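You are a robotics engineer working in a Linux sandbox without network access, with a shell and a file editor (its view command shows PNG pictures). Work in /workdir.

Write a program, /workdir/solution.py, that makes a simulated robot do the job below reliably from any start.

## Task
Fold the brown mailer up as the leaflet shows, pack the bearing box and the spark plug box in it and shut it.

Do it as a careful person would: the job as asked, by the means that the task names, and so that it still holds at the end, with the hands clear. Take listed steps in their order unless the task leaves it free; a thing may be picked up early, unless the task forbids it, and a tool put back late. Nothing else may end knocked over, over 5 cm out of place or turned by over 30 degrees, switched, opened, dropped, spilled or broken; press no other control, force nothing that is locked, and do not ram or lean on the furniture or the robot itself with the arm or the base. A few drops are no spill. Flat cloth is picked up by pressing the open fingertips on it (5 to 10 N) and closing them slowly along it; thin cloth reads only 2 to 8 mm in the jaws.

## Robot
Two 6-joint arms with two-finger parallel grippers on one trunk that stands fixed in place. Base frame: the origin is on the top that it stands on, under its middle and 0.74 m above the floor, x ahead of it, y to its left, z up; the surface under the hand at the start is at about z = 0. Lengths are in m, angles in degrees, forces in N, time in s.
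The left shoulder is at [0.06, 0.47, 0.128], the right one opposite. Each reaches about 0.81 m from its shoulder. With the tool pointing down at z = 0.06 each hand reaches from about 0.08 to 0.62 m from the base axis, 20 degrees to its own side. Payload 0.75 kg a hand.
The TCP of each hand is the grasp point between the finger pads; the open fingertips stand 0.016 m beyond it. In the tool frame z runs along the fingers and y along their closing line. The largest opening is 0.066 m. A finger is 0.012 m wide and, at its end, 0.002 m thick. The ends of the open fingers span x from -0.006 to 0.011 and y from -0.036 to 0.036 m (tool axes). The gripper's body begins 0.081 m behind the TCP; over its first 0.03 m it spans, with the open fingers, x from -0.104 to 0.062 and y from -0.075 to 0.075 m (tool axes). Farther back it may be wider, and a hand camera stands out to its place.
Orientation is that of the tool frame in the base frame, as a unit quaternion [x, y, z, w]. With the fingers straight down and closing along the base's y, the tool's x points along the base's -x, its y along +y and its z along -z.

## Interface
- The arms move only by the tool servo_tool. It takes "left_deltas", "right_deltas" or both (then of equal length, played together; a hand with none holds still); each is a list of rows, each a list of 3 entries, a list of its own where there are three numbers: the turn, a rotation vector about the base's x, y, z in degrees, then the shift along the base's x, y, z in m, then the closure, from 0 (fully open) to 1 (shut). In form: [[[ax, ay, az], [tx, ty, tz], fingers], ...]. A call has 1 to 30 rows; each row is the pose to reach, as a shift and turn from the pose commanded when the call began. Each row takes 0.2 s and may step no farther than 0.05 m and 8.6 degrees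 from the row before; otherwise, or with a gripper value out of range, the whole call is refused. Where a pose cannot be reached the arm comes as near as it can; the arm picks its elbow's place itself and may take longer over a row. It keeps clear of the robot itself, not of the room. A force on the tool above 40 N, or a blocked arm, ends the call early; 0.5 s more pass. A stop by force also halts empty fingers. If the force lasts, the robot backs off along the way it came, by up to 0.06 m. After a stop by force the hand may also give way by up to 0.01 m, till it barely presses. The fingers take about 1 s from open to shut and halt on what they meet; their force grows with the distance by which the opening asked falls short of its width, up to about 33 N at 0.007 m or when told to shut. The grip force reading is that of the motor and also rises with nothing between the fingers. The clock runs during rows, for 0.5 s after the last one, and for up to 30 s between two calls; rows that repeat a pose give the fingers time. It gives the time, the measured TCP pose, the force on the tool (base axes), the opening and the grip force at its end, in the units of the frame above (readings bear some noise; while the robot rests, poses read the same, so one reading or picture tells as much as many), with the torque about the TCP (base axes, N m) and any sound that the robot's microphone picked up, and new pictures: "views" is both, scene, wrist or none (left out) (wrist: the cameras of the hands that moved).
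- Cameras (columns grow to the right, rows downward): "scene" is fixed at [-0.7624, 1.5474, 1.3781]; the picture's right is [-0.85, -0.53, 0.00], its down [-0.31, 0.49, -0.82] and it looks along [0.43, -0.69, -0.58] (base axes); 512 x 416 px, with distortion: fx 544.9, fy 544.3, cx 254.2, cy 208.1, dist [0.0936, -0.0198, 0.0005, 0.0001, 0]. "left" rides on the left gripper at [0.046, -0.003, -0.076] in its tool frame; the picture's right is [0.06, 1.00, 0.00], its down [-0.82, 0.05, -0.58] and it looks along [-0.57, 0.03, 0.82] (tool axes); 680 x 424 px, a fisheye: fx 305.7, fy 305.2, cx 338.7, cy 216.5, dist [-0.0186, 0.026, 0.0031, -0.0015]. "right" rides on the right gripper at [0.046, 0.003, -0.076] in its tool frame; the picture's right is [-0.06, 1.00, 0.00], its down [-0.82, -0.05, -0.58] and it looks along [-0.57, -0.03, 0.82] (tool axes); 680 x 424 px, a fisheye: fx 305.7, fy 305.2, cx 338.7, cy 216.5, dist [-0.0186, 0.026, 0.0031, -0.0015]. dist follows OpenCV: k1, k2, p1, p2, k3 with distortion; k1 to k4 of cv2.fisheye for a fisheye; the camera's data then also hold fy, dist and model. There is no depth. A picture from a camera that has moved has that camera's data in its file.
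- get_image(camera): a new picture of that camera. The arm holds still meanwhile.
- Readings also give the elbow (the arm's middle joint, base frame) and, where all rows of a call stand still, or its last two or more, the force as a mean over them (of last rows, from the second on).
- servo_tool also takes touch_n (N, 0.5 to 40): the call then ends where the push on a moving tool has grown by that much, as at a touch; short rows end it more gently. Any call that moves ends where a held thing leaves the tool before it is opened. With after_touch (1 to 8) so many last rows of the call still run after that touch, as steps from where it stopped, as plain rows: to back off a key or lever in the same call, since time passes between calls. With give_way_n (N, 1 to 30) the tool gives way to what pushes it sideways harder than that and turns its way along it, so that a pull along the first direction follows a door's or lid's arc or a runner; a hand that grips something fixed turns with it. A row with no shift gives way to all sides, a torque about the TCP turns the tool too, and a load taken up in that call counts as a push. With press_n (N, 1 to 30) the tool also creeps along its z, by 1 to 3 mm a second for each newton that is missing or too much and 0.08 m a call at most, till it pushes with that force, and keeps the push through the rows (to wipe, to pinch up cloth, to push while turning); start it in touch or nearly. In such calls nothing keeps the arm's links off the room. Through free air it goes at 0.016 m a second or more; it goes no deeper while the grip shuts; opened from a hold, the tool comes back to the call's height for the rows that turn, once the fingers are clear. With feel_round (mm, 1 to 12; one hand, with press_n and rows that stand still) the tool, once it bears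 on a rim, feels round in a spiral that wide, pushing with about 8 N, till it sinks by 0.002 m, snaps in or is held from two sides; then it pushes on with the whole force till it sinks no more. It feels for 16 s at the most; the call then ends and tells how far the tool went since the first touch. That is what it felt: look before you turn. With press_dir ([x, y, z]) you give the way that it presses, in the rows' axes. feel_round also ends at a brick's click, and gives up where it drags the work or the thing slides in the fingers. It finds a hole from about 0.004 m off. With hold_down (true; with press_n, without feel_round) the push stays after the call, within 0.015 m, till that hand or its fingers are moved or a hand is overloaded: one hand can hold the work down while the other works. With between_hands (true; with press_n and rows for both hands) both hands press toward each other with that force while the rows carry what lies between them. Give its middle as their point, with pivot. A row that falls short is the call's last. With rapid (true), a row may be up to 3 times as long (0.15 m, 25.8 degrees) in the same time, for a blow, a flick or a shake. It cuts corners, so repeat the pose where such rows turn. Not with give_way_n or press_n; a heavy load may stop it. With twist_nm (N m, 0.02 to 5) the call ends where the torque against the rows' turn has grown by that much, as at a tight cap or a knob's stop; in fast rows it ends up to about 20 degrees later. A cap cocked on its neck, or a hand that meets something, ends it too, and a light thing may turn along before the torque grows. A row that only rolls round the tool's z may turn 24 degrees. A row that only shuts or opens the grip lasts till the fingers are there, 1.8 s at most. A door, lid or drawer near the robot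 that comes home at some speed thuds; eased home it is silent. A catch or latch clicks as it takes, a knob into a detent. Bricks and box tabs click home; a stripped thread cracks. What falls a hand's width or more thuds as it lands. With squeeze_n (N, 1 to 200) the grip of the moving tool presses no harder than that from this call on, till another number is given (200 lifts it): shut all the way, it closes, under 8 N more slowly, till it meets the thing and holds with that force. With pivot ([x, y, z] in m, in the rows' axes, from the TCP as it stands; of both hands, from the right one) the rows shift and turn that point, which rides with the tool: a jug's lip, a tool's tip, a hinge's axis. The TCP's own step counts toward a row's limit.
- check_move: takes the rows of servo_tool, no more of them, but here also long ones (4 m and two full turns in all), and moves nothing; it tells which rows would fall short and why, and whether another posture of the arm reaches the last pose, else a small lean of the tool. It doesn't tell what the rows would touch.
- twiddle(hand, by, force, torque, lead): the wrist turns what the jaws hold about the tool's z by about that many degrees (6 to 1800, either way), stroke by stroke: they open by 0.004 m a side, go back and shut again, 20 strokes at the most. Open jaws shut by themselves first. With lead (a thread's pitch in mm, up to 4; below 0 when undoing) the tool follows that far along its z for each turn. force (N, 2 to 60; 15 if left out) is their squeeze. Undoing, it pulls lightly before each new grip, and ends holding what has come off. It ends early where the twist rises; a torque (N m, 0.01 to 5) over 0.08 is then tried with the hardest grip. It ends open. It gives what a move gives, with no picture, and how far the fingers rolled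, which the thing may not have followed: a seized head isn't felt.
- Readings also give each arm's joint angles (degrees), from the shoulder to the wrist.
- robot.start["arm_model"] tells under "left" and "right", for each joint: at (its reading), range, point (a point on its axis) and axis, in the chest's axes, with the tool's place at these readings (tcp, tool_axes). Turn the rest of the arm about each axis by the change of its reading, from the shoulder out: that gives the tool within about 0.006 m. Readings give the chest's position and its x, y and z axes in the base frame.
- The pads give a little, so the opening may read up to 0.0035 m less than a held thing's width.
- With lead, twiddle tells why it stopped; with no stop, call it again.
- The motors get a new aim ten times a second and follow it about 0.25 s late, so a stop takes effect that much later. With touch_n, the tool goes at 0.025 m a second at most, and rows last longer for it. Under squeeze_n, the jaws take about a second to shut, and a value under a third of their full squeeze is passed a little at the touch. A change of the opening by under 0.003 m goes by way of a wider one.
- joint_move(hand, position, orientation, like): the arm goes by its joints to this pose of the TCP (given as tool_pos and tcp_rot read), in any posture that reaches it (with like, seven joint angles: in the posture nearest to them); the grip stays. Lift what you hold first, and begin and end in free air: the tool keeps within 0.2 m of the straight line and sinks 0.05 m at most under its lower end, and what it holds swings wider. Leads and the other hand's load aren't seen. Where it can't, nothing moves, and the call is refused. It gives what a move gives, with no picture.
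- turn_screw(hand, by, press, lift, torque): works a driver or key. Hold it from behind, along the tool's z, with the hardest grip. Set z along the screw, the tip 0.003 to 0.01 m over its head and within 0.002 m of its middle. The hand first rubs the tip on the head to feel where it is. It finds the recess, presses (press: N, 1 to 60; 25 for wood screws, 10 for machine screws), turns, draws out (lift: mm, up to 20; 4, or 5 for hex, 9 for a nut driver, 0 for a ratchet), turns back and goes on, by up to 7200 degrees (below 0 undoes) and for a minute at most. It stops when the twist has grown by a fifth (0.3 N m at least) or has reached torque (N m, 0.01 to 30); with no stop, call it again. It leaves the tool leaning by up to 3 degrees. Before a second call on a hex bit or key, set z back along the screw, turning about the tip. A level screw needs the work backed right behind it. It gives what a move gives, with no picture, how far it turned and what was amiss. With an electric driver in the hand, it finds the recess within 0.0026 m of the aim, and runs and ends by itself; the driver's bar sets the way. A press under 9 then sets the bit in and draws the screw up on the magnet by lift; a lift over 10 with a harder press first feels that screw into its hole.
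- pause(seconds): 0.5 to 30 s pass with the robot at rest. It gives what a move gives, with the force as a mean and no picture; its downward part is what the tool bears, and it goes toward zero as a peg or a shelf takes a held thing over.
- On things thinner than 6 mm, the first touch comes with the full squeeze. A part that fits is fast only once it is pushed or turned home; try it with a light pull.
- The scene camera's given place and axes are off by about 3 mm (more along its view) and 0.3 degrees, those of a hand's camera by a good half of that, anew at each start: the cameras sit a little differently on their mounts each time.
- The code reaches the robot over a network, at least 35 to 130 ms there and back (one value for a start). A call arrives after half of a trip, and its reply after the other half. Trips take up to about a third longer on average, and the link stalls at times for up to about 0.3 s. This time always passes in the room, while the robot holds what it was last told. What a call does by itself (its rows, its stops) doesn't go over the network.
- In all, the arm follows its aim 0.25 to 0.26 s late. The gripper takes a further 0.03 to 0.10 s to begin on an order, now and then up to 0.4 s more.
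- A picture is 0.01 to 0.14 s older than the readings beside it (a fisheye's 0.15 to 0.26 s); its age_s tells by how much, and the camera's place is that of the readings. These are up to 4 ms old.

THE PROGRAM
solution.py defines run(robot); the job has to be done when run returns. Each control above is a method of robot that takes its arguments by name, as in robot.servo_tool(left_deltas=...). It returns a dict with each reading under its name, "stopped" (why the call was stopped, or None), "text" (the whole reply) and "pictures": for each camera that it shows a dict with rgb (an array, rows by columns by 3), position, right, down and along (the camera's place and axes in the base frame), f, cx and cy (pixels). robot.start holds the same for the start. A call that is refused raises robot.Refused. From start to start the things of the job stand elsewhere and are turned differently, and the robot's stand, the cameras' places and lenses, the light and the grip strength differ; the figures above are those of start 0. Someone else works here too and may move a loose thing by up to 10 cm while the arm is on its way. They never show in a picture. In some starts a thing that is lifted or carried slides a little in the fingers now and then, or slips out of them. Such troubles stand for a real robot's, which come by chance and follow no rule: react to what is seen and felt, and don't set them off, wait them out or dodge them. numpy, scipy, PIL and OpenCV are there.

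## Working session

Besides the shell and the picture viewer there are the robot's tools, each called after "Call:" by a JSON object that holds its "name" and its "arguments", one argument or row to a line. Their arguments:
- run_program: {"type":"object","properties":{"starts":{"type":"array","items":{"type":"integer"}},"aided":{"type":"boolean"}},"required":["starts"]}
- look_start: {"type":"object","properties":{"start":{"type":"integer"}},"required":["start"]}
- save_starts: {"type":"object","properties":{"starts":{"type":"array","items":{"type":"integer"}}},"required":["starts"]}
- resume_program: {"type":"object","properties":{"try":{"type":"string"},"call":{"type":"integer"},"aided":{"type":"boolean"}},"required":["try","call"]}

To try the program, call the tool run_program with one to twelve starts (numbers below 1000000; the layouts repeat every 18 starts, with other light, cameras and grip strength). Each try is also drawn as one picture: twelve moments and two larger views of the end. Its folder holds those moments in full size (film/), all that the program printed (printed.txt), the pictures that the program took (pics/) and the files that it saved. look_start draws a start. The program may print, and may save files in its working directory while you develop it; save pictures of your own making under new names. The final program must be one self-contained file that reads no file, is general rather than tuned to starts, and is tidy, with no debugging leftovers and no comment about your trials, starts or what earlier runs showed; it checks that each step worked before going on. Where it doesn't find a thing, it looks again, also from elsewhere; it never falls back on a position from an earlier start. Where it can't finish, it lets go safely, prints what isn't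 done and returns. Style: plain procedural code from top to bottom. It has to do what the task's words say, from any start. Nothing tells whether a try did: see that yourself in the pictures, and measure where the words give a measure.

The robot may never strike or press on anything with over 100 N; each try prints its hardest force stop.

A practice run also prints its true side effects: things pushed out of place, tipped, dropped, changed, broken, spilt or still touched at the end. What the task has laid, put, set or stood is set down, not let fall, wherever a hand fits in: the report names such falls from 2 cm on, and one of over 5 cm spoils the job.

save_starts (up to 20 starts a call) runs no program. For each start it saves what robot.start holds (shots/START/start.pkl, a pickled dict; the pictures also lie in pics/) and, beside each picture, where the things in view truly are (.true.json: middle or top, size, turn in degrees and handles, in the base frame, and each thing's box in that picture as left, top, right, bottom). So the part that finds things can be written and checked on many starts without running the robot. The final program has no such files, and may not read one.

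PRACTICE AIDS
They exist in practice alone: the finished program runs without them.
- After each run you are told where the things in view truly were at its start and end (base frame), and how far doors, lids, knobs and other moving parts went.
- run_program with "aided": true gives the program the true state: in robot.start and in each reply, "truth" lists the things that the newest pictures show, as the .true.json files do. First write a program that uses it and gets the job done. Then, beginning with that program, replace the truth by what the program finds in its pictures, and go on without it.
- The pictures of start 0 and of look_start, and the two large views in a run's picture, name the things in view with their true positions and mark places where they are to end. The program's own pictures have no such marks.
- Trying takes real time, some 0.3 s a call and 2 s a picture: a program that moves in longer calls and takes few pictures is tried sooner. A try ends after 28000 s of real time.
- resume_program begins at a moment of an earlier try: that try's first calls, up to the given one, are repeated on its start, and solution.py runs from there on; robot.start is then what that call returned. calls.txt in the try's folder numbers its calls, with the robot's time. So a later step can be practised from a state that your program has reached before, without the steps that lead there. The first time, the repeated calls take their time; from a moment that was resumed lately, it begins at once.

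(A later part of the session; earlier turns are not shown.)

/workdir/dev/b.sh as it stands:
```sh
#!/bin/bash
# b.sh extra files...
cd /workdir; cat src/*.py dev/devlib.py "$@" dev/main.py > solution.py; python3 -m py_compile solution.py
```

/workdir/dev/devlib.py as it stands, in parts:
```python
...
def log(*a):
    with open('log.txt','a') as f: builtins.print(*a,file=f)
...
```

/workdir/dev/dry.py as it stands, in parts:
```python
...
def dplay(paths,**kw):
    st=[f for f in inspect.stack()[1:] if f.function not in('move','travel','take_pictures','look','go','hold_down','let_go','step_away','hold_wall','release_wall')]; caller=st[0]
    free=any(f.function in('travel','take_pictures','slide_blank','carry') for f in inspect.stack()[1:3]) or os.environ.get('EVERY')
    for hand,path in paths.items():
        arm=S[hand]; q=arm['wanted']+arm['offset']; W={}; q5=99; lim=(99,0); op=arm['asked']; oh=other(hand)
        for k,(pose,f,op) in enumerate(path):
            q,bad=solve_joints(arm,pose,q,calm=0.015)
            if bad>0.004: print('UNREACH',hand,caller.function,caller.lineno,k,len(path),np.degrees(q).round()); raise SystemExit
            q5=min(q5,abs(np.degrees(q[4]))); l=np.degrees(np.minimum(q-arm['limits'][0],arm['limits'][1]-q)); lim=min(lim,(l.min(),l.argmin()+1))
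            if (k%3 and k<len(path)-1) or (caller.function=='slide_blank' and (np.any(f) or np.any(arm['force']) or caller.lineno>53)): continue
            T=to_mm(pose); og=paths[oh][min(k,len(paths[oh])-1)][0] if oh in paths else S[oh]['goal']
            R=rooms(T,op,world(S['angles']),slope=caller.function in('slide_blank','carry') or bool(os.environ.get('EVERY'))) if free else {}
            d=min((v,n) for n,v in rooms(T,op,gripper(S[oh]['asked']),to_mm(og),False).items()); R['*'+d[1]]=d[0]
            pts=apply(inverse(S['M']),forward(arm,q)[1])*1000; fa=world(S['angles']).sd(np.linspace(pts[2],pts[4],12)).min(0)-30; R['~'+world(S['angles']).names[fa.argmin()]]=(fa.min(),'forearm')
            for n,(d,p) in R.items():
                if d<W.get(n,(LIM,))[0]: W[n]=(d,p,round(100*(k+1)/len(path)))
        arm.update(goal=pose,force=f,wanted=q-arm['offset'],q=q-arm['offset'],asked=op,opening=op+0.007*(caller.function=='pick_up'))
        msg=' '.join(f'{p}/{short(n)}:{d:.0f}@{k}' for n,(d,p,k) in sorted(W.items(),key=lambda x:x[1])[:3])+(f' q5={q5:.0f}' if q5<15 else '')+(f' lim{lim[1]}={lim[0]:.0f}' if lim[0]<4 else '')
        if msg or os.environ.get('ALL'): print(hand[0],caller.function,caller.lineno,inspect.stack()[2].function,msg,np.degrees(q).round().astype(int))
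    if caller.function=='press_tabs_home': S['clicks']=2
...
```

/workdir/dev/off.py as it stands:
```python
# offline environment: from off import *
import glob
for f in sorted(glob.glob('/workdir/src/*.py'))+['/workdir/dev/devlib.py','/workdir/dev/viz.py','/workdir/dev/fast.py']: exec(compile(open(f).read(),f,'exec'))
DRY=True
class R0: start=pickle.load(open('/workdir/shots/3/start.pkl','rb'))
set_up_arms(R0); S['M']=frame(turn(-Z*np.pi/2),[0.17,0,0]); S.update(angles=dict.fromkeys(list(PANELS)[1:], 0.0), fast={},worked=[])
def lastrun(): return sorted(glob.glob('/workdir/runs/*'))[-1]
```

```bash
cd /workdir && sed -n 340,670p src/50_job.py
```

```text
    """Shut the fingers low on the doubled wall, which draws its inner half upright."""
    def at(z, lean, opening):
        return (*wall_stop(hand, -15, z, 8, 3, lean, opening, 96), opening)

    move(hand, at(21, 8, 0.034), at(14, 0, 0.034), step=0.003)
    for lean, opening in ((-3, 0.026), (-4, 0.02), (-4, 0.015), (-2, 0.011)):
        move(hand, at(14, lean, opening), step=0.003, rest=2)
    move(hand, wall_stop(hand, -15, 14, 8), opening=0.022, rest=3)


def press_tabs_home(hand):
    """Pinch the doubled wall and push it down till both tabs have clicked into their slots."""
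    high, low = wall_stop(hand, -15, 30, 8)[0], wall_stop(hand, -15, 26, 8)[0]
    for opening in (0.008, 0.007, 0.006, 0.007, 0.008):
        move(hand, high, step=0.005)
        move(hand, high, opening=opening, rest=4)
        move(hand, pushing(high, -Z * 10), pushing(low, -Z * 18), step=0.001, rest=3)
        move(hand, where(hand), step=0.004)
        move(hand, S[hand]["goal"], opening=0.022, rest=4)
        if S["clicks"] >= 2:
            break
    move(hand, high, opening=0.045, rest=3)
    move(hand, raised(high, 90), step=0.012)


def lock_side(hand):
    s, holder = SIDE[hand], other(hand)
    bend(hand + " outer wall", 25, raise_side, hand)
    for _ in range(2):                         # leaning walls would put the ears' corners in the way
        if S["angles"]["front wall"] < 83:
            erect_front_wall(holder)
        if S["angles"]["back wall"] < 83 or S["angles"]["lid"] > 6:
            erect_back_wall(holder)
    hold_for_side(holder)
    S["clicks"] = 0
    roll_side(hand)
    if not locked(holder):
        let_go(holder, 60)
        step_away(holder, [-s, -0.25, 0.1], 110)
        hold_flat_side(holder)
    pinch_side(hand)
    press_tabs_home(hand)
    release_for_side(holder)
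    look(side_angles(hand, 90, 82, 97))
    if S["angles"][hand + " outer wall"] > 75:   # it would have sprung back
        S["fast"].update(side_angles(hand, 90, 82, 98), **{f"{hand} {end} ear": 90 for end in ("front", "back")})
        S["angles"].update(S["fast"])


# ---------------------------------------------------------------- the two boxes

def box_grasp(T, pitch=12):
    """The grasp of a box that lies at T, with the camera toward the box's x."""
    return tip_at(Z * 4, facing(Y, 0, X, pitch), base=T)


def in_mailer(T):
    return np.abs(apply(inverse(S["M"]), T[:3, 3])[:2] / (0.09, 0.06)).max() < 1


def from_foot(T):
    """The hand on this side of the bench, and the way from its arm's foot to T."""
    hand = HANDS[int(T[1, 3] < 0)]
    return hand, (T[:3, 3] - S[hand]["points"][0]) * (1, 1, 0)


def close_on(name, hand, pose, opening):
    move(hand, backed(pose, 28), step=0.015, opening=opening)
    settle(hand)
    move(hand, pose, step=0.005, touch_n=25)
    if miss(hand)[2] > 0.008:
        raise Failed(f"the fingers came down on the {name}")
    move(hand, pose, opening=BOXES[name][1] - 0.008, rest=5)


def draw_out(name, T):
    """Beside its arm's foot a hand only fits leaning far back and nearly facing it. Draw a box away from there."""
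    hand, away = from_foot(T)
    askew = np.arctan2(away @ T[:3, 1], -away @ T[:3, 0])
    pose = box_grasp(T @ frame(turn(Z * (np.clip(askew, -0.7, 0.7) - askew))), 36)
    shift = frame(p=unit(away) * 0.195 - away)
    travel(hand, backed(pose, 80))
    close_on(name, hand, pose, OPEN_WIDTH)
    move(hand, shift @ pose, step=0.006)
    move(hand, shift @ pose, opening=OPEN_WIDTH, rest=4)
    move(hand, backed(shift @ pose, 70), step=0.012)
    S[name] = shift @ T


def pick_up(name):
    """Grasp a box where it is seen from close by, and give the hand that has it."""
    length, width, _ = BOXES[name]
    for _ in range(8):
        seen, (hand, away) = S[name], from_foot(S[name])
        camera = S["M"][:3, 1] if in_mailer(seen) else -away
        turns = np.radians(np.arange(0, 360, 90 if length == width else 180))
        T = max((seen @ frame(turn(Z * angle)) for angle in turns), key=lambda T: T[:3, 0] @ camera)
        travel(hand, above(hand, box_grasp(T), 100), OPEN_WIDTH, rest=1)
        look_at_box(name, hand)
        if np.linalg.norm(S[name][:3, 3] - seen[:3, 3]) > 0.0025 or abs(S[name][:3, 0] @ seen[:3, 1]) > 0.05:
            continue
        if np.linalg.norm(away) < 0.173:
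            draw_out(name, T)
            continue
        close_on(name, hand, box_grasp(T), min(width + 0.02, OPEN_WIDTH))
        if abs(S[hand]["opening"] - width + 0.001) < 0.004:
            return hand
        break
    raise Failed(f"the {name} is not between the fingers")


def carry(name, goal_for, height):
    """Pick a box up, carry it at this height (mm) and set it down where goal_for puts it for the hand that has it."""
    hand = pick_up(name)
    begin, goal = S[hand]["goal"], goal_for(hand)
    end = box_grasp(goal)
    move(hand, backed(begin, 16), above(hand, begin, height), step=0.012, carrying=True)
    if in_mailer(goal) and not in_mailer(begin):
        travel(hand, box_grasp(S["M"] @ frame(turn(Z * np.pi / 2), (0.19 * SIDE[hand], -0.03, height / 1000))), carrying=True)
    travel(hand, backed(end, height), carrying=True)
    move(hand, backed(end, 10), step=0.01, carrying=True)
    move(hand, end, (end, -Z * 3), step=0.003, carrying=True)
    move(hand, end, opening=BOXES[name][1] + 0.01, rest=4)
    move(hand, backed(end, 100), step=0.012)
    S[name] = goal
    move(hand, S[hand]["goal"], opening=OPEN_WIDTH, rest=3)
    look_at_box(name, hand, set_down=True)


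def out_of_the_way(name):
    x, y, _ = box_corners(name, S[name]).T
    return (np.abs(y) > np.interp(x, (0, 0.08), (0.24, 0.295))).all()


def put_aside(name):
    carry(name, lambda hand: frame(turn(Z * np.pi), (0.21, -0.345 * SIDE[hand], 0)), 16)


def packed(name):
    u, v, _ = 1000 * apply(inverse(S["M"]), box_corners(name, S[name])).T
    return np.abs(u).max() < 76 and v.min() > -47 and v.max() < 60


def pack(name):
    def slot(hand):
        there = [apply(inverse(S["M"]), S[box][:3, 3])[0] for box in BOXES if box != name and packed(box)]
        u = (-np.sign(there[0]) if there else SIDE[hand]) * (0.048 - BOXES[name][1] / 2)
        return S["M"] @ frame(turn(Z * np.pi / 2), (u, 0.004, CARD / 1000))

    carry(name, slot, 90)
    look()


# ---------------------------------------------------------------- the lid

def bend_wing(hand):
    """Turn a wing between loosely shut fingers, which spares the lid's own crease."""
    wing, angles = hand + " lid wing", S["angles"]
    hold_wall(other(hand))

    def at(angle):
        lid = np.interp(angle - angles[wing], (0, 30), (angles["lid"], 84 - angles["back wall"]))
        return flap_grasp(hand, wing, (112 * SIDE[hand], 183), {"lid": lid, wing: angle}, 30)

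    begin = at(angles[wing])
    travel(hand, backed(begin, 70), 0.04)
    move(hand, begin, step=0.012)
    settle(hand)
    move(hand, begin, opening=0.004, rest=4)
    move(hand, *[at(angle) for angle in np.linspace(angles[wing], 115, 8)], step=0.01)
    wait(3)
    move(hand, at(95), at(80), at(65), step=0.01, opening=0.012)
    move(hand, at(65), opening=0.03, rest=2)
    move(hand, backed(at(65), 70), step=0.015)
    release_wall(other(hand))
    look({wing: 63, "lid": 10}, spot=(0, 30, 90))


def flatten_wing(hand):
    """Push a half-bent wing on and pinch it against the lid, so that it stays square."""
    s, wing, R = SIDE[hand], hand + " lid wing", pointing(hand, 55, 5, 0)
    hold_wall(other(hand))

    def at(angle, force=3, off=3):
        return finger_stop(wing, (120 * s, 175), {wing: angle}, R, -Y, 0.064, force, off)

    def pinch(angle, spare=4):
        along, gap = 36 * np.cos(np.radians(angle)), 36 * np.sin(np.radians(angle))
        return finger_stop("lid", ((82.1 + along) * s, 172), {}, R, Y, (gap + spare) / 1000, 0, 1)

    begin = S["angles"][wing]
    travel(hand, backed(at(begin, 0, 18)[0], 70), 0.064)
    move(hand, at(begin, 0, 18), step=0.012)
    move(hand, *[at(angle) for angle in np.linspace(begin, 125, 5)], step=0.006)
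    move(hand, *map(pinch, (120, 135, 150, 161)), step=0.003, rest=4)
    wait(5)
    move(hand, pinch(161, 52), step=0.005, rest=3)
    move(hand, backed(S[hand]["goal"], 90), step=0.012)
    release_wall(other(hand))
    look({wing: 95, "lid": 12}, spot=(0, 30, 90))


def hold_rim():
    hold_down("right", (91, -8, 66), pointing("right", 45, 0, 0), opening=0.06)


def bend_tuck():
    angles = S["angles"]
    hold_rim()

    def at(angle):
        lid = np.interp(angle - angles["tuck flap"], (0, 60), (angles["lid"], 87 - angles["back wall"]))
        return flap_grasp("left", "tuck flap", (-20, 247), {"lid": lid, "tuck flap": angle}, 15)

    begin = at(angles["tuck flap"])
    travel("left", backed(begin, 70), 0.04)
    move("left", begin, step=0.012)
    settle("left")
    move("left", begin, opening=0.004, rest=4)
    move("left", *[at(angle) for angle in np.linspace(angles["tuck flap"], 100, 8)], step=0.01)
    wait(5)
    move("left", at(85), at(70), at(55), step=0.01, opening=0.012)
    move("left", at(55), opening=0.03, rest=2)
    move("left", backed(at(55), 60), step=0.015)
    let_go("right")
    look({"tuck flap": 47, "lid": 11}, spot=(0, 30, 110))


def lid_gap():
    """By how many degrees the lid stands open."""
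    return 180 - S["angles"]["back wall"] - S["angles"]["lid"]


def shut_lid():
    """One finger keeps the tuck flap bent and leads it behind the front wall; the other then presses the lid down."""
    hold_rim()
    level, gap, tuck = 180 - S["angles"]["back wall"], lid_gap(), S["angles"]["tuck flap"]
    hooked = 100 + np.clip(S["angles"]["back wall"] + S["angles"]["front wall"] - 170, 0, 10)

    def leaning(front):
        return turn(X * np.radians(max(front, -15))) @ pointing("left", 25, 0, 0)

    def on_tuck(gap, tuck, force=3.3, depth=38, slant=45, off=2):
        return finger_stop("tuck flap", (20, 229.2 + depth), {"lid": level - gap, "tuck flap": tuck},
                           leaning(slant - gap), -Y, 0.056, force, off)

    def on_lid(gap, front, force, v=184):
        return finger_stop("lid", (20, v), {"lid": level - gap}, leaning(front), Y, 0.062, force, 2)

    begin = on_tuck(gap, tuck, 0, 44, 55, 18)
    travel("left", raised(begin[0], 28), 0.056)
    move("left", begin, step=0.012)
    settle("left")
    move("left", on_tuck(gap - 3, tuck + 15, 2, 44, 52), on_tuck(gap - 11, max(80, tuck + 20), 3.3, 42, 48), step=0.004)
    for gap in np.linspace(max(gap - 15, 26), 20, 5):
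        move("left", on_tuck(gap, hooked), step=0.005)
    move("left", on_lid(16, 9, 4, 178), on_lid(9, 2, 6), on_lid(0, 0, 8), on_lid(-1, 0, 12), step=0.004)
    wait(3)
    move("left", on_lid(0, 0, 0), step=0.005)
    move("left", backed(S["left"]["goal"], 90), step=0.012)
    let_go("right")
    look({"lid": level, "tuck flap": 84})


# ---------------------------------------------------------------- the job

def carry_out(what, done, step, *arguments):
    """Do a step till it is seen to be done."""
    for _ in range(4):
        if done():
            return
        try:
            if S["fast"]:
                put_back(facing_away(0.247, 0.01))
            step(*arguments)
        except Failed as trouble:
            print(f"{what}: {trouble}")
            withdraw()
            look_again()
    if not done():
        raise Failed(what)


def bend(flap, least, step, *arguments):
    parent, family = PANELS[flap][0], [flap]
    for name in FLAPS:
        family += [name] * (PANELS[name][0] in family and "ear" not in name and "wing" not in name)
    S["worked"] = [parent] * (parent != "base") + family
    carry_out(f"fold the {flap}", lambda: S["angles"][flap] >= least, step, *arguments)


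def do_job():
    calibrate()
    find_boxes()
    for name in BOXES:
        carry_out(f"move the {name} aside", lambda: out_of_the_way(name), put_aside, name)
    carry_out("turn the blank round", lambda: abs(off_by(facing_away(0.11, 0.05))[1]) < 0.25 and off_by(facing_away(0.13, 0.02))[0] < 0.07,
              place, 0.13, 0)
    bend("back wall", 20, start_back_wall)
    bend("front wall", 72, raise_front_wall)
    bend("back wall", 72, raise_back_wall)
    for hand in ("right", "left"):
        for end in ("back", "front"):
            bend(f"{hand} {end} ear", 72, fold_ear, hand, end)
    for hand in ("right", "left"):
        carry_out(f"lock the {hand} side", lambda: locked(hand), lock_side, hand)
    for name in BOXES:
        carry_out(f"pack the {name}", lambda: packed(name), pack, name)
    for hand in ("right", "left"):
        bend(hand + " lid wing", 45, bend_wing, hand)
        bend(hand + " lid wing", 84, flatten_wing, hand)
    bend("tuck flap", 38, bend_tuck)
    carry_out("shut the lid", lambda: lid_gap() < 6, shut_lid)


def run(robot):
    set_up_arms(robot)
    S.update(angles=dict.fromkeys(FLAPS, 0.0), fast={}, worked=[])
    try:
        do_job()
        print("The mailer is folded, packed and shut.")
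    except Failed as trouble:
        withdraw()
        print("Not done, with all that follows it:", trouble)
```

```bash
cd /workdir/dev && sed -i "s/caller.function=='pick_up'/caller.function=='close_on'/" dry.py && export OMP_NUM_THREADS=1 && for l in 6 7 15 11; do echo "== $l"; python3 dry.py $l 2>&1 | head -24 | cut -c1-170; done; cat aided.py; cat main.py
```

```text
== 6
l carry 462 carry finger-1/liw:6@100 finger-1/lwt:7@100 [  72   31   85  -13   60 -102]
l carry 463 carry root-1/liw:7@11 [  74   24   78  -12   75 -103]
r carry 462 carry finger+1/riw:6@100 finger+1/rwt:7@100 [  71   28   91  -14   58 -102]
r carry 463 carry root+1/riw:7@11 [  74   20   84  -12   73 -103]
l shut_lid 601 look finger+1/tf:-7@14 [ 69 -16 112  -1  72   1]
== 7
l carry 462 carry finger-1/liw:6@100 finger-1/lwt:7@100 [  72   31   85  -13   60 -102]
l carry 463 carry root-1/liw:7@11 [  74   24   78  -12   75 -103]
r carry 462 carry finger+1/riw:6@100 finger+1/rwt:7@100 [  71   28   91  -14   58 -102]
r carry 463 carry root+1/riw:7@11 [  74   20   84  -12   73 -103]
l shut_lid 601 look finger+1/tf:-7@14 [ 69 -16 112  -1  72   1]
== 15
l carry 462 carry finger-1/liw:6@100 finger-1/lwt:7@100 [  72   31   85  -13   60 -102]
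l carry 463 carry root-1/liw:7@11 [  74   24   78  -12   75 -103]
r carry 462 carry finger+1/riw:6@100 finger+1/rwt:7@100 [  71   28   91  -14   58 -102]
r carry 463 carry root+1/riw:7@11 [  74   20   84  -12   73 -103]
l shut_lid 601 look finger+1/tf:-7@14 [ 69 -16 112  -1  72   1]
== 11
l carry 462 carry finger-1/liw:6@100 finger-1/lwt:7@100 [  72   31   85  -13   60 -102]
l carry 463 carry root-1/liw:7@11 [  74   24   78  -12   75 -103]
r carry 462 carry finger+1/riw:6@100 finger+1/rwt:7@100 [  71   28   91  -14   58 -102]
r carry 463 carry root+1/riw:7@11 [  74   20   84  -12   73 -103]
l shut_lid 601 look finger+1/tf:-7@14 [ 69 -16 112  -1  72   1]
# log sight against truth (works without truth as well)
def sight_line(tag,ok):
    M=S['M']; f=S.get('fit') or (0,0,0,0); A=true_angles(); out=[]; n0=S['robot']._calls
    for n,a in S['angles'].items():
        fresh=n in A and n0-TRUTH[n]['call']<3; t=A[n] if fresh else a
        if abs(t-SHOWN.get(n,0))>3 or abs(t-a)>7:
            SHOWN[n]=t; out.append(f'{short(n)}={a:.0f}'+(f'/{t:.0f}' if abs(t-a)>2.5 else '' if fresh or not A else '?'))
    e=''
    if 'brown mailer' in TRUTH and n0-TRUTH['brown mailer']['call']<3 and max(map(abs,A.values()),default=0)>-1:
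        t=TRUTH['brown mailer']; D=inverse(true_frame(t))@M; e=f" e({D[0,3]*1000:.0f},{D[1,3]*1000:.0f},{np.degrees(turn_vector(D[:3,:3])[2]):.1f})"+(f" TILT{t['tilt']}" if t['tilt']>2 else '')
    log(f"  {'' if ok else 'BAD '}{tag} n={n0} t={S['reply']['time']:.0f} ({M[0,3]*1000:.0f},{M[1,3]*1000:.0f},{np.degrees(np.arctan2(M[1,0],M[0,0])):.0f}){e} [{f[1]*100:.0f}% {f[2]}/{f[3]}] "+' '.join(out))
_follow,_recover,_find_box=follow_mailer,recover_mailer,find_box
def follow_mailer(pictures,expected):
    record('follow',pictures,expected); ok=_follow(pictures,expected); sight_line(caller(),ok); return ok
def recover_mailer(pictures,expected):
    ok=_recover(pictures,expected); sight_line('RECOVER',ok); return ok
def find_box(name,pictures):
    record('box',pictures,name); ok=_find_box(name,pictures); t=TRUTH.get(name); e=''
    if ok:
        T=S[name]; e=f"({T[0,3]*1000:.0f},{T[1,3]*1000:.0f},{np.degrees(np.arctan2(T[1,0],T[0,0])):.0f})"
        if t and S['robot']._calls-t['call']<3: e+=f" e({(T[0,3]-t['centre'][0])*1000:.0f},{(T[1,3]-t['centre'][1])*1000:.0f},{(np.degrees(np.arctan2(T[1,0],T[0,0]))-t['yaw']+45)%90-45:.0f})"+(f" TILT{t['tilt']}" if t['tilt']>2 else '')
    if ok or caller()!='find_boxes' or 'box' in str([f.name for f in __import__('traceback').extract_stack() if f.name=='look_at_box']): log('   ',caller(),short(name),S['robot']._calls,e or 'NOT FOUND',[round(float(f[1]),2) for f in S['found']])
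    return ok

CAP=3300
_carry_out=carry_out
def carry_out(what,done,step,*a):
    def logged(*a):
        if time.time()-T0>CAP: raise RuntimeError('cap')
        n=S['robot']._calls; checkpoint(str(n)); log('>',what,step.__name__,'ck',n); step(*a)
    _carry_out(what,done,logged,*a)
_set_up=set_up_arms
def set_up_arms(robot): _set_up(Counter(robot,0))
_run=run
def run(robot):
    import traceback
    try: globals().get('experiment',_run)(robot)
    except Exception:
        log(''.join(l for l in traceback.format_exc().splitlines(True) if not l.strip().startswith(('~','^')))[-1200:])
    log('END',S['robot']._calls,'real',round(time.time()-T0),'cpu',round(time.process_time()))
    pickle.dump((ALL,{h:S[h] for h in HANDS}),open('all.pkl','wb'))
```

Call:
{"name": "run_program", "arguments": {
  "starts": [25,33,24],
  "aided": true
}}

```text
start 25: the program ran to its end; ended at 90 s after 51 calls; force stops 0; side effects: none; picture: runs/079_start25/film.png
truly, at the start (base frame, m): brown mailer middle [0.175, 0.055, 0.002], turned 107.0 degrees; bearing box middle [0.296, 0.347, 0.009], turned -43.0 degrees; brown mailer inside top [0.171, 0.053, 0.003], turned 107.0 degrees; spark plug box middle [0.167, -0.367, 0.011], turned 121.0 degrees; brown mailer left front ear middle [0.291, -0.03, 0.002], turned to -0.0 degrees (shut 90.0, open 0.0); brown mailer left wall top middle [0.222, -0.098, 0.002], turned to 0.0 degrees (shut 90.0, open 0.0); brown mailer left inner wall middle [0.232, -0.131, 0.002], turned to 0.0 degrees (shut 90.0, open 0.0); brown mailer left outer wall middle [0.211, -0.065, 0.002], turned to -0.0 degrees (shut 90.0, open 0.0); brown mailer front wall middle [0.259, 0.08, 0.002], turned to 0.0 degrees (shut 90.0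, open 0.0); brown mailer right front ear middle [0.224, 0.19, 0.002], turned to -0.0 degrees (shut 90.0, open 0.0); brown mailer left back ear middle [0.126, -0.081, 0.002], turned to 0.0 degrees (shut 90.0, open 0.0); brown mailer right outer wall middle [0.138, 0.174, 0.002], turned to -0.0 degrees (shut 90.0, open 0.0); brown mailer right wall top middle [0.128, 0.207, 0.002], turned to 0.0 degrees (shut 90.0, open 0.0); brown mailer right inner wall middle [0.118, 0.24, 0.002], turned to 0.0 degrees (shut 90.0, open 0.0); brown mailer back wall middle [0.09, 0.029, 0.002], turned to -0.0 degrees (shut 90.0, open 0.0); brown mailer right back ear middle [0.058, 0.139, 0.002], turned to 0.0 degrees (shut 90.0, open 0.0)
truly, at the end (base frame, m): brown mailer middle [0.175, 0.055, 0.002], turned 107.0 degrees; bearing box middle [0.296, 0.347, 0.009], turned -43.0 degrees; brown mailer inside top [0.171, 0.053, 0.003], turned 107.0 degrees; spark plug box middle [0.21, -0.341, 0.011], turned 0.0 degrees; brown mailer right outer wall middle [0.138, 0.174, 0.002], turned to -0.0 degrees (shut 90.0, open 0.0); brown mailer right wall top middle [0.128, 0.207, 0.002], turned to 0.0 degrees (shut 90.0, open 0.0); brown mailer right inner wall middle [0.118, 0.24, 0.002], turned to 0.0 degrees (shut 90.0, open 0.0); brown mailer right front ear middle [0.224, 0.19, 0.002], turned to -0.0 degrees (shut 90.0, open 0.0); brown mailer right back ear middle [0.058, 0.139, 0.002], turned to 0.0 degrees (shut 90.0, open 0.0); brown mailer left inner wall middle [0.232, -0.131, 0.002], turned to 0.0 degrees (shut 90.0, open 0.0); brown mailer left back ear middle [0.126, -0.081, 0.002], turned to 0.0 degrees (shut 90.0, open 0.0); brown mailer left wall top middle [0.222,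 -0.098, 0.002], turned to 0.0 degrees (shut 90.0, open 0.0); brown mailer left outer wall middle [0.211, -0.065, 0.002], turned to -0.0 degrees (shut 90.0, open 0.0); brown mailer front wall middle [0.259, 0.08, 0.002], turned to 0.0 degrees (shut 90.0, open 0.0); brown mailer left lid wing middle [0.038, -0.097, 0.002], turned to 0.0 degrees (shut 90.0, open 0.0); brown mailer back wall middle [0.09, 0.029, 0.002], turned to -0.0 degrees (shut 90.0, open 0.0)
truly, parts that move: brown mailer left front ear turns from 90 (shut) to 0 (open) degrees: -0 at the start, -0 to -0 on the way, -0 at the end; brown mailer left wall top turns from 90 (shut) to 0 (open) degrees: 0 at the start, 0 to 0 on the way, 0 at the end; brown mailer left inner wall turns from 90 (shut) to 0 (open) degrees: 0 at the start, 0 to 0 on the way, 0 at the end; brown mailer left outer wall turns from 90 (shut) to 0 (open) degrees: -0 at the start, -0 to -0 on the way, -0 at the end; brown mailer front wall turns from 90 (shut) to 0 (open) degrees: 0 at the start, 0 to 0 on the way, 0 at the end; brown mailer right front ear turns from 90 (shut) to 0 (open) degrees: -0 at the start, -0 to -0 on the way, -0 at the end; brown mailer left back ear turns from 90 (shut) to 0 (open) degrees: 0 at the start, 0 to 0 on the way, 0 at the end; brown mailer right outer wall turns from 90 (shut) to 0 (open) degrees: -0 at the start, -0 to -0 on the way, -0 at the end

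start 33: the program ran to its end; ended at 129 s after 69 calls; force stops 0; side effects: none; picture: runs/079_start33/film.png
truly, at the start (base frame, m): brown mailer middle [0.22, 0.018, 0.002], turned 106.0 degrees; bearing box middle [0.118, 0.352, 0.009], turned -128.0 degrees; brown mailer inside top [0.216, 0.017, 0.003], turned 106.0 degrees; spark plug box middle [0.094, -0.311, 0.011], turned -117.0 degrees; brown mailer left front ear middle [0.335, -0.068, 0.002], turned to -0.0 degrees (shut 90.0, open 0.0); brown mailer left outer wall middle [0.254, -0.102, 0.002], turned to -0.0 degrees (shut 90.0, open 0.0); brown mailer left wall top middle [0.264, -0.135, 0.002], turned to 0.0 degrees (shut 90.0, open 0.0); brown mailer left inner wall middle [0.273, -0.168, 0.002], turned to 0.0 degrees (shut 90.0, open 0.0); brown mailer front wall middle [0.304, 0.042, 0.002], turned to 0.0 degrees (shut 90.0, open 0.0); brown mailer right front ear middle [0.272, 0.153, 0.002], turned to -0.0 degrees (shut 90.0, open 0.0); brown mailer left back ear middle [0.168, -0.116, 0.002], turned to 0.0 degrees (shut 90.0, open 0.0); brown mailer right outer wall middle [0.186, 0.139, 0.002], turned to -0.0 degrees (shut 90.0, open 0.0); brown mailer right wall top middle [0.176, 0.172, 0.002], turned to 0.0 degrees (shut 90.0, open 0.0); brown mailer right inner wall middle [0.167, 0.205, 0.002], turned to 0.0 degrees (shut 90.0, open 0.0); brown mailer back wall middle [0.135, -0.006, 0.002], turned to -0.0 degrees (shut 90.0, open 0.0); brown mailer right back ear middle [0.105, 0.105, 0.002], turned to 0.0 degrees (shut 90.0, open 0.0)
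truly, at the end (base frame, m): brown mailer middle [0.22, 0.018, 0.002], turned 106.0 degrees; bearing box middle [0.202, 0.346, 0.009], turned -90.0 degrees; brown mailer inside top [0.216, 0.017, 0.003], turned 106.0 degrees; spark plug box middle [0.206, -0.346, 0.011], turned -179.0 degrees; brown mailer right wall top middle [0.176, 0.172, 0.002], turned to 0.0 degrees (shut 90.0, open 0.0); brown mailer right inner wall middle [0.167, 0.205, 0.002], turned to 0.0 degrees (shut 90.0, open 0.0); brown mailer right outer wall middle [0.186, 0.139, 0.002], turned to -0.0 degrees (shut 90.0, open 0.0); brown mailer left back ear middle [0.168, -0.116, 0.002], turned to 0.0 degrees (shut 90.0, open 0.0); brown mailer right back ear middle [0.105, 0.105, 0.002], turned to 0.0 degrees (shut 90.0, open 0.0); brown mailer left lid wing middle [0.081, -0.131, 0.002], turned to 0.0 degrees (shut 90.0, open 0.0); brown mailer right front ear middle [0.272, 0.153, 0.002], turned to -0.0 degrees (shut 90.0, open 0.0); brown mailer left wall top middle [0.264, -0.135, 0.002], turned to 0.0 degrees (shut 90.0, open 0.0); brown mailer left inner wall middle [0.273, -0.168, 0.002], turned to 0.0 degrees (shut 90.0, open 0.0); brown mailer left outer wall middle [0.254, -0.102, 0.002], turned to -0.0 degrees (shut 90.0, open 0.0); brown mailer right lid wing middle [0.023, 0.072, 0.002], turned to 0.0 degrees (shut 90.0, open 0.0); brown mailer back wall middle [0.135, -0.006, 0.002], turned to -0.0 degrees (shut 90.0, open 0.0)
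truly, parts that move: brown mailer left front ear turns from 90 (shut) to 0 (open) degrees: -0 at the start, -0 to -0 on the way, -0 at the end; brown mailer left outer wall turns from 90 (shut) to 0 (open) degrees: -0 at the start, -0 to -0 on the way, -0 at the end; brown mailer left wall top turns from 90 (shut) to 0 (open) degrees: 0 at the start, 0 to 0 on the way, 0 at the end; brown mailer left inner wall turns from 90 (shut) to 0 (open) degrees: 0 at the start, 0 to 0 on the way, 0 at the end; brown mailer front wall turns from 90 (shut) to 0 (open) degrees: 0 at the start, 0 to 0 on the way, 0 at the end; brown mailer right front ear turns from 90 (shut) to 0 (open) degrees: -0 at the start, -0 to -0 on the way, -0 at the end; brown mailer left back ear turns from 90 (shut) to 0 (open) degrees: 0 at the start, 0 to 0 on the way, 0 at the end; brown mailer right outer wall turns from 90 (shut) to 0 (open) degrees: -0 at the start, -0 to -0 on the way, -0 at the end

start 24: the program ran to its end; ended at 85 s after 45 calls; force stops 0; side effects: none; picture: runs/079_start24/film.png
truly, at the start (base frame, m): brown mailer middle [0.172, -0.004, 0.002], turned 59.0 degrees; bearing box middle [0.088, 0.333, 0.009], turned -26.0 degrees; brown mailer inside top [0.168, -0.002, 0.003], turned 59.0 degrees; spark plug box middle [0.18, -0.264, 0.011], turned 101.0 degrees; brown mailer front wall middle [0.247, -0.048, 0.002], turned to 0.0 degrees (shut 90.0, open 0.0); brown mailer left front ear middle [0.188, -0.147, 0.002], turned to -0.0 degrees (shut 90.0, open 0.0); brown mailer right front ear middle [0.305, 0.051, 0.002], turned to -0.0 degrees (shut 90.0, open 0.0); brown mailer right inner wall middle [0.27, 0.163, 0.002], turned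 to 0.0 degrees (shut 90.0, open 0.0); brown mailer right wall top middle [0.253, 0.134, 0.002], turned to 0.0 degrees (shut 90.0, open 0.0); brown mailer right outer wall middle [0.235, 0.104, 0.002], turned to -0.0 degrees (shut 90.0, open 0.0); brown mailer left outer wall middle [0.108, -0.111, 0.002], turned to -0.0 degrees (shut 90.0, open 0.0); brown mailer left wall top middle [0.09, -0.141, 0.002], turned to 0.0 degrees (shut 90.0, open 0.0); brown mailer right back ear middle [0.156, 0.139, 0.002], turned to 0.0 degrees (shut 90.0, open 0.0); brown mailer left inner wall middle [0.073, -0.171, 0.002], turned to 0.0 degrees (shut 90.0, open 0.0); brown mailer back wall middle [0.096, 0.041, 0.002], turned to -0.0 degrees (shut 90.0, open 0.0); brown mailer left back ear middle [0.039, -0.059, 0.002], turned to 0.0 degrees (shut 90.0, open 0.0)
truly, at the end (base frame, m): brown mailer middle [0.172, -0.004, 0.002], turned 59.0 degrees; bearing box middle [0.205, 0.346, 0.009], turned 90.0 degrees; brown mailer inside top [0.168, -0.002, 0.003], turned 59.0 degrees; spark plug box middle [0.18, -0.264, 0.011], turned 101.0 degrees; brown mailer right back ear middle [0.156, 0.139, 0.002], turned to 0.0 degrees (shut 90.0, open 0.0); brown mailer left front ear middle [0.188, -0.147, 0.002], turned to -0.0 degrees (shut 90.0, open 0.0); brown mailer left wall top middle [0.09, -0.141, 0.002], turned to 0.0 degrees (shut 90.0, open 0.0); brown mailer right lid wing middle [0.075, 0.176, 0.002], turned to 0.0 degrees (shut 90.0, open 0.0); brown mailer left outer wall middle [0.108, -0.111, 0.002], turned to -0.0 degrees (shut 90.0, open 0.0); brown mailer left inner wall middle [0.073, -0.171, 0.002], turned to 0.0 degrees (shut 90.0, open 0.0); brown mailer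 right outer wall middle [0.235, 0.104, 0.002], turned to -0.0 degrees (shut 90.0, open 0.0); brown mailer right wall top middle [0.253, 0.134, 0.002], turned to 0.0 degrees (shut 90.0, open 0.0); brown mailer right inner wall middle [0.27, 0.163, 0.002], turned to 0.0 degrees (shut 90.0, open 0.0); brown mailer back wall middle [0.096, 0.041, 0.002], turned to -0.0 degrees (shut 90.0, open 0.0); brown mailer lid middle [0.021, 0.085, 0.002], turned to -0.0 degrees (shut 90.0, open 0.0); brown mailer front wall middle [0.247, -0.048, 0.002], turned to 0.0 degrees (shut 90.0, open 0.0)
truly, parts that move: brown mailer front wall turns from 90 (shut) to 0 (open) degrees: 0 at the start, 0 to 0 on the way, 0 at the end; brown mailer left front ear turns from 90 (shut) to 0 (open) degrees: -0 at the start, -0 to -0 on the way, -0 at the end; brown mailer right front ear turns from 90 (shut) to 0 (open) degrees: -0 at the start, -0 to -0 on the way, -0 at the end; brown mailer right inner wall turns from 90 (shut) to 0 (open) degrees: 0 at the start, 0 to 0 on the way, 0 at the end; brown mailer right wall top turns from 90 (shut) to 0 (open) degrees: 0 at the start, 0 to 0 on the way, 0 at the end; brown mailer right outer wall turns from 90 (shut) to 0 (open) degrees: -0 at the start, -0 to -0 on the way, -0 at the end; brown mailer left outer wall turns from 90 (shut) to 0 (open) degrees: -0 at the start, -0 to -0 on the way, -0 at the end; brown mailer left wall top turns from 90 (shut) to 0 (open) degrees: 0 at the start, 0 to 0 on the way, 0 at the end
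```

```bash
cd /workdir && dev/b.sh dev/aided.py dev/spy.py && mkdir -p old/s080 && cp src/*.py old/s080/ && cat > dev/sum.sh <<'EOF'
#!/bin/bash
# sum.sh RUN
cd /workdir
for d in runs/$1_start*; do echo "== $d $(grep -E '^END' $d/log.txt) | $(tail -n 3 $d/printed.txt | grep -E 'folded|Not done' | cut -c1-150)"
grep -E "^>" $d/log.txt | awk '{print $(NF-2)}' | uniq -c | awk '{printf "%s%s ", $2, ($1>1?"x"$1:"")}' | sed 's/start_back_wall raise_front_wall raise_back_wall fold_earx4/WALLS/; s/bend_wing flatten_wing bend_wing flatten_wing bend_tuck/WINGS/'; echo
grep -E "BAD|RECOVER|NOT FOUND|^!!|Error" $d/log.txt | cut -c1-200; done
EOF
chmod +x dev/sum.sh
```

```text
(no output)
```

Call:
{"name": "run_program", "arguments": {
  "starts": [36,37,38,40,42,43,45,47,49,51,52,53],
  "aided": true
}}

```text
start 36: the program ran to its end; ended at 1389 s after 616 calls; force stops 0; side effects: none; picture: runs/080_start36/film.png
truly, at the start (base frame, m): brown mailer middle [0.187, 0.042, 0.002], turned -97.0 degrees; bearing box middle [0.244, -0.221, 0.009], turned 7.0 degrees; brown mailer inside top [0.191, 0.041, 0.003], turned -97.0 degrees; spark plug box middle [0.025, 0.25, 0.011], turned 33.0 degrees; brown mailer right lid wing middle [0.348, -0.084, 0.002], turned to 0.0 degrees (shut 90.0, open 0.0); brown mailer right back ear middle [0.259, -0.083, 0.002], turned to 0.0 degrees (shut 90.0, open 0.0); brown mailer lid middle [0.361, 0.021, 0.002], turned to -0.0 degrees (shut 90.0, open 0.0); brown mailer back wall middle [0.275, 0.031, 0.002], turned to -0.0 degrees (shut 90.0, open 0.0); brown mailer tuck flap middle [0.443, 0.011, 0.002], turned to -0.0 degrees (shut 90.0, open 0.0); brown mailer left lid wing middle [0.374, 0.125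, 0.002], turned to 0.0 degrees (shut 90.0, open 0.0); mailer leaflet middle [0.574, -0.048, 0.133], turned -93.0 degrees; brown mailer left back ear middle [0.287, 0.145, 0.002], turned to 0.0 degrees (shut 90.0, open 0.0); brown mailer right outer wall middle [0.172, -0.082, 0.002], turned to -0.0 degrees (shut 90.0, open 0.0); brown mailer right wall top middle [0.168, -0.117, 0.002], turned to 0.0 degrees (shut 90.0, open 0.0); brown mailer left inner wall middle [0.211, 0.234, 0.002], turned to 0.0 degrees (shut 90.0, open 0.0); brown mailer right inner wall middle [0.164, -0.151, 0.002], turned to 0.0 degrees (shut 90.0, open 0.0)
truly, at the end (base frame, m): brown mailer left wall top middle [0.256, 0.089, 0.065], turned to 82.5 degrees (shut 90.0, open 0.0); brown mailer right wall top middle [0.25, -0.092, 0.065], turned to 84.8 degrees (shut 90.0, open 0.0); brown mailer right outer wall middle [0.25, -0.095, 0.033], turned to 89.6 degrees (shut 90.0, open 0.0); brown mailer left outer wall middle [0.256, 0.092, 0.033], turned to 89.6 degrees (shut 90.0, open 0.0); brown mailer left lid wing middle [0.258, 0.078, 0.039], turned to 95.0 degrees (shut 90.0, open 0.0); brown mailer right lid wing middle [0.253, -0.082, 0.039], turned to 93.9 degrees (shut 90.0, open 0.0); brown mailer left inner wall middle [0.256, 0.085, 0.034], turned to 96.8 degrees (shut 90.0, open 0.0); brown mailer right inner wall middle [0.251, -0.088, 0.034], turned to 94.5 degrees (shut 90.0, open 0.0); brown mailer lid middle [0.255, -0.002, 0.062], turned to 92.7 degrees (shut 90.0, open 0.0); brown mailer front wall middle [0.196, 0.0, 0.033], turned to 89.1 degrees (shut 90.0, open 0.0); brown mailer tuck flap middle [0.2, 0.0, 0.032], turned to 86.7 degrees (shut 90.0, open 0.0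); brown mailer back wall middle [0.31, -0.003, 0.033], turned to 89.6 degrees (shut 90.0, open 0.0); mailer leaflet middle [0.574, -0.048, 0.133], turned -93.0 degrees
truly, parts that move: brown mailer right lid wing turns from 90 (shut) to 0 (open) degrees: 0 at the start, 0 to 164.5 on the way, 93.9 at the end; brown mailer right back ear turns from 90 (shut) to 0 (open) degrees: 0 at the start, -20.8 to 151.3 on the way, 89.5 at the end; brown mailer lid turns from 90 (shut) to 0 (open) degrees: -0 at the start, -12.4 to 92.9 on the way, 92.7 at the end; brown mailer back wall turns from 90 (shut) to 0 (open) degrees: -0 at the start, -0 to 145.3 on the way, 89.6 at the end; brown mailer tuck flap turns from 90 (shut) to 0 (open) degrees: -0 at the start, -2 to 122.2 on the way, 86.7 at the end; brown mailer left lid wing turns from 90 (shut) to 0 (open) degrees: 0 at the start, 0 to 161.2 on the way, 95 at the end; brown mailer left back ear turns from 90 (shut) to 0 (open) degrees: 0 at the start, -20.8 to 150 on the way, 89.5 at the end; brown mailer right outer wall turns from 90 (shut) to 0 (open) degrees: -0 at the start, -0.2 to 90.5 on the way, 89.6 at the end
The mailer is folded, packed and shut.

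start 37: the program ran to its end; ended at 1370 s after 599 calls; force stops 0; side effects: none; picture: runs/080_start37/film.png
truly, at the start (base frame, m): brown mailer middle [0.131, -0.087, 0.002], turned -85.0 degrees; bearing box middle [0.259, -0.439, 0.009], turned -12.0 degrees; brown mailer inside top [0.135, -0.087, 0.003], turned -85.0 degrees; spark plug box middle [0.105, 0.268, 0.011], turned -83.0 degrees; brown mailer right back ear middle [0.227, -0.195, 0.002], turned to 0.0 degrees (shut 90.0, open 0.0); brown mailer right lid wing middle [0.314, -0.178, 0.002], turned to 0.0 degrees (shut 90.0, open 0.0); brown mailer right inner wall middle [0.147, -0.281, 0.002], turned to 0.0 degrees (shut 90.0, open 0.0); brown mailer right wall top middle [0.144, -0.246, 0.002], turned to 0.0 degrees (shut 90.0, open 0.0); brown mailer right outer wall middle [0.141, -0.212, 0.002], turned to -0.0 degrees (shut 90.0, open 0.0); brown mailer lid middle [0.305, -0.073, 0.002], turned to -0.0 degrees (shut 90.0, open 0.0); brown mailer back wall middle [0.219, -0.08, 0.002], turned to -0.0 degrees (shut 90.0, open 0.0); brown mailer right front ear middle [0.054, -0.209, 0.002], turned to -0.0 degrees (shut 90.0, open 0.0); workshop manual middle [0.555, -0.43, 0.009], turned -84.0 degrees; brown mailer tuck flap middle [0.388, -0.066, 0.002], turned to -0.0 degrees (shut 90.0, open 0.0); brown mailer front wall middle [0.044, -0.094, 0.002], turned to 0.0 degrees (shut 90.0, open 0.0); mailer leaflet middle [0.542, -0.013, 0.133], turned -92.0 degrees
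truly, at the end (base frame, m): brown mailer right wall top middle [0.249, -0.085, 0.065], turned to 77.4 degrees (shut 90.0, open 0.0); brown mailer left wall top middle [0.247, 0.096, 0.065], turned to 79.3 degrees (shut 90.0, open 0.0); brown mailer right outer wall middle [0.249, -0.088, 0.033], turned to 89.7 degrees (shut 90.0, open 0.0); brown mailer right lid wing middle [0.25, -0.075, 0.039], turned to 93.6 degrees (shut 90.0, open 0.0); brown mailer right inner wall middle [0.249, -0.081, 0.035], turned to 101.8 degrees (shut 90.0, open 0.0); brown mailer left outer wall middle [0.247, 0.099, 0.033], turned to 89.7 degrees (shut 90.0, open 0.0); brown mailer left lid wing middle [0.249, 0.086, 0.039], turned to 93.8 degrees (shut 90.0, open 0.0); brown mailer left inner wall middle [0.248, 0.092, 0.035], turned to 99.9 degrees (shut 90.0, open 0.0); brown mailer lid middle [0.249, 0.006, 0.062], turned to 91.5 degrees (shut 90.0, open 0.0); brown mailer front wall middle [0.191, 0.005, 0.033], turned to 89.2 degrees (shut 90.0, open 0.0); brown mailer tuck flap middle [0.194, 0.005, 0.032], turned to 88.1 degrees (shut 90.0, open 0.0); brown mailer back wall middle [0.304, 0.006, 0.033], turned to 90.9 degrees (shut 90.0, open 0.0); mailer leaflet middle [0.542, -0.013, 0.133], turned -92.0 degrees
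truly, parts that move: brown mailer right back ear turns from 90 (shut) to 0 (open) degrees: 0 at the start, -23.3 to 137.3 on the way, 89.5 at the end; brown mailer right lid wing turns from 90 (shut) to 0 (open) degrees: 0 at the start, 0 to 160.6 on the way, 93.6 at the end; brown mailer right inner wall turns from 90 (shut) to 0 (open) degrees: 0 at the start, 0 to 110.3 on the way, 101.8 at the end; brown mailer right wall top turns from 90 (shut) to 0 (open) degrees: 0 at the start, -0.4 to 85.8 on the way, 77.4 at the end; brown mailer right outer wall turns from 90 (shut) to 0 (open) degrees: -0 at the start, -0.2 to 90.4 on the way, 89.7 at the end; brown mailer lid turns from 90 (shut) to 0 (open) degrees: -0 at the start, -12.5 to 92.3 on the way, 91.5 at the end; brown mailer back wall turns from 90 (shut) to 0 (open) degrees: -0 at the start, -0 to 146.2 on the way, 90.9 at the end; brown mailer right front ear turns from 90 (shut) to 0 (open) degrees: -0 at the start, -27.9 to 152.5 on the way, 89.5 at the end
The mailer is folded, packed and shut.

start 38: the program ran to its end; ended at 1509 s after 637 calls; force stops 1, the hardest at 40 N; side effects: none; picture: runs/080_start38/film.png
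truly, at the start (base frame, m): brown mailer middle [0.179, 0.071, 0.002], turned 113.0 degrees; bearing box middle [0.228, 0.32, 0.009], turned -46.0 degrees; brown mailer inside top [0.175, 0.07, 0.003], turned 113.0 degrees; spark plug box middle [0.179, -0.283, 0.011], turned 137.0 degrees; brown mailer left front ear middle [0.304, 0.0, 0.002], turned to -0.0 degrees (shut 90.0, open 0.0); brown mailer left wall top middle [0.242, -0.076, 0.002], turned to 0.0 degrees (shut 90.0, open 0.0); brown mailer left outer wall middle [0.228, -0.044, 0.002], turned to -0.0 degrees (shut 90.0, open 0.0); brown mailer left inner wall middle [0.255, -0.107, 0.002], turned to 0.0 degrees (shut 90.0, open 0.0); brown mailer front wall middle [0.26, 0.106, 0.002], turned to 0.0 degrees (shut 90.0, open 0.0); brown mailer left back ear middle [0.144, -0.068, 0.002], turned to 0.0 degrees (shut 90.0, open 0.0); brown mailer back wall middle [0.098, 0.037, 0.002], turned to -0.0 degrees (shut 90.0, open 0.0); brown mailer left lid wing middle [0.059, -0.094, 0.002], turned to 0.0 degrees (shut 90.0, open 0.0); brown mailer right front ear middle [0.214, 0.211, 0.002], turned to -0.0 degrees (shut 90.0, open 0.0); brown mailer lid middle [0.019, 0.003, 0.002], turned to -0.0 degrees (shut 90.0, open 0.0); brown mailer right outer wall middle [0.13, 0.187, 0.002], turned to -0.0 degrees (shut 90.0, open 0.0); brown mailer right back ear middle [0.054, 0.143, 0.002], turned to 0.0 degrees (shut 90.0, open 0.0)
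truly, at the end (base frame, m): brown mailer left wall top middle [0.256, 0.093, 0.065], turned to 81.4 degrees (shut 90.0, open 0.0); brown mailer right wall top middle [0.255, -0.087, 0.065], turned to 77.5 degrees (shut 90.0, open 0.0); brown mailer left outer wall middle [0.256, 0.097, 0.033], turned to 89.6 degrees (shut 90.0, open 0.0); brown mailer left lid wing middle [0.257, 0.083, 0.039], turned to 94.7 degrees (shut 90.0, open 0.0); brown mailer left inner wall middle [0.256, 0.09, 0.035], turned to 97.8 degrees (shut 90.0, open 0.0); brown mailer right outer wall middle [0.255, -0.09, 0.033], turned to 89.7 degrees (shut 90.0, open 0.0); brown mailer right lid wing middle [0.255, -0.077, 0.039], turned to 93.1 degrees (shut 90.0, open 0.0); brown mailer right inner wall middle [0.255, -0.083, 0.035], turned to 101.7 degrees (shut 90.0, open 0.0); brown mailer lid middle [0.256, 0.003, 0.062], turned to 91.1 degrees (shut 90.0, open 0.0); brown mailer front wall middle [0.198, 0.004, 0.033], turned to 89.1 degrees (shut 90.0, open 0.0); brown mailer tuck flap middle [0.201, 0.004, 0.032], turned to 88.5 degrees (shut 90.0, open 0.0); brown mailer back wall middle [0.311, 0.003, 0.033], turned to 91.2 degrees (shut 90.0, open 0.0)
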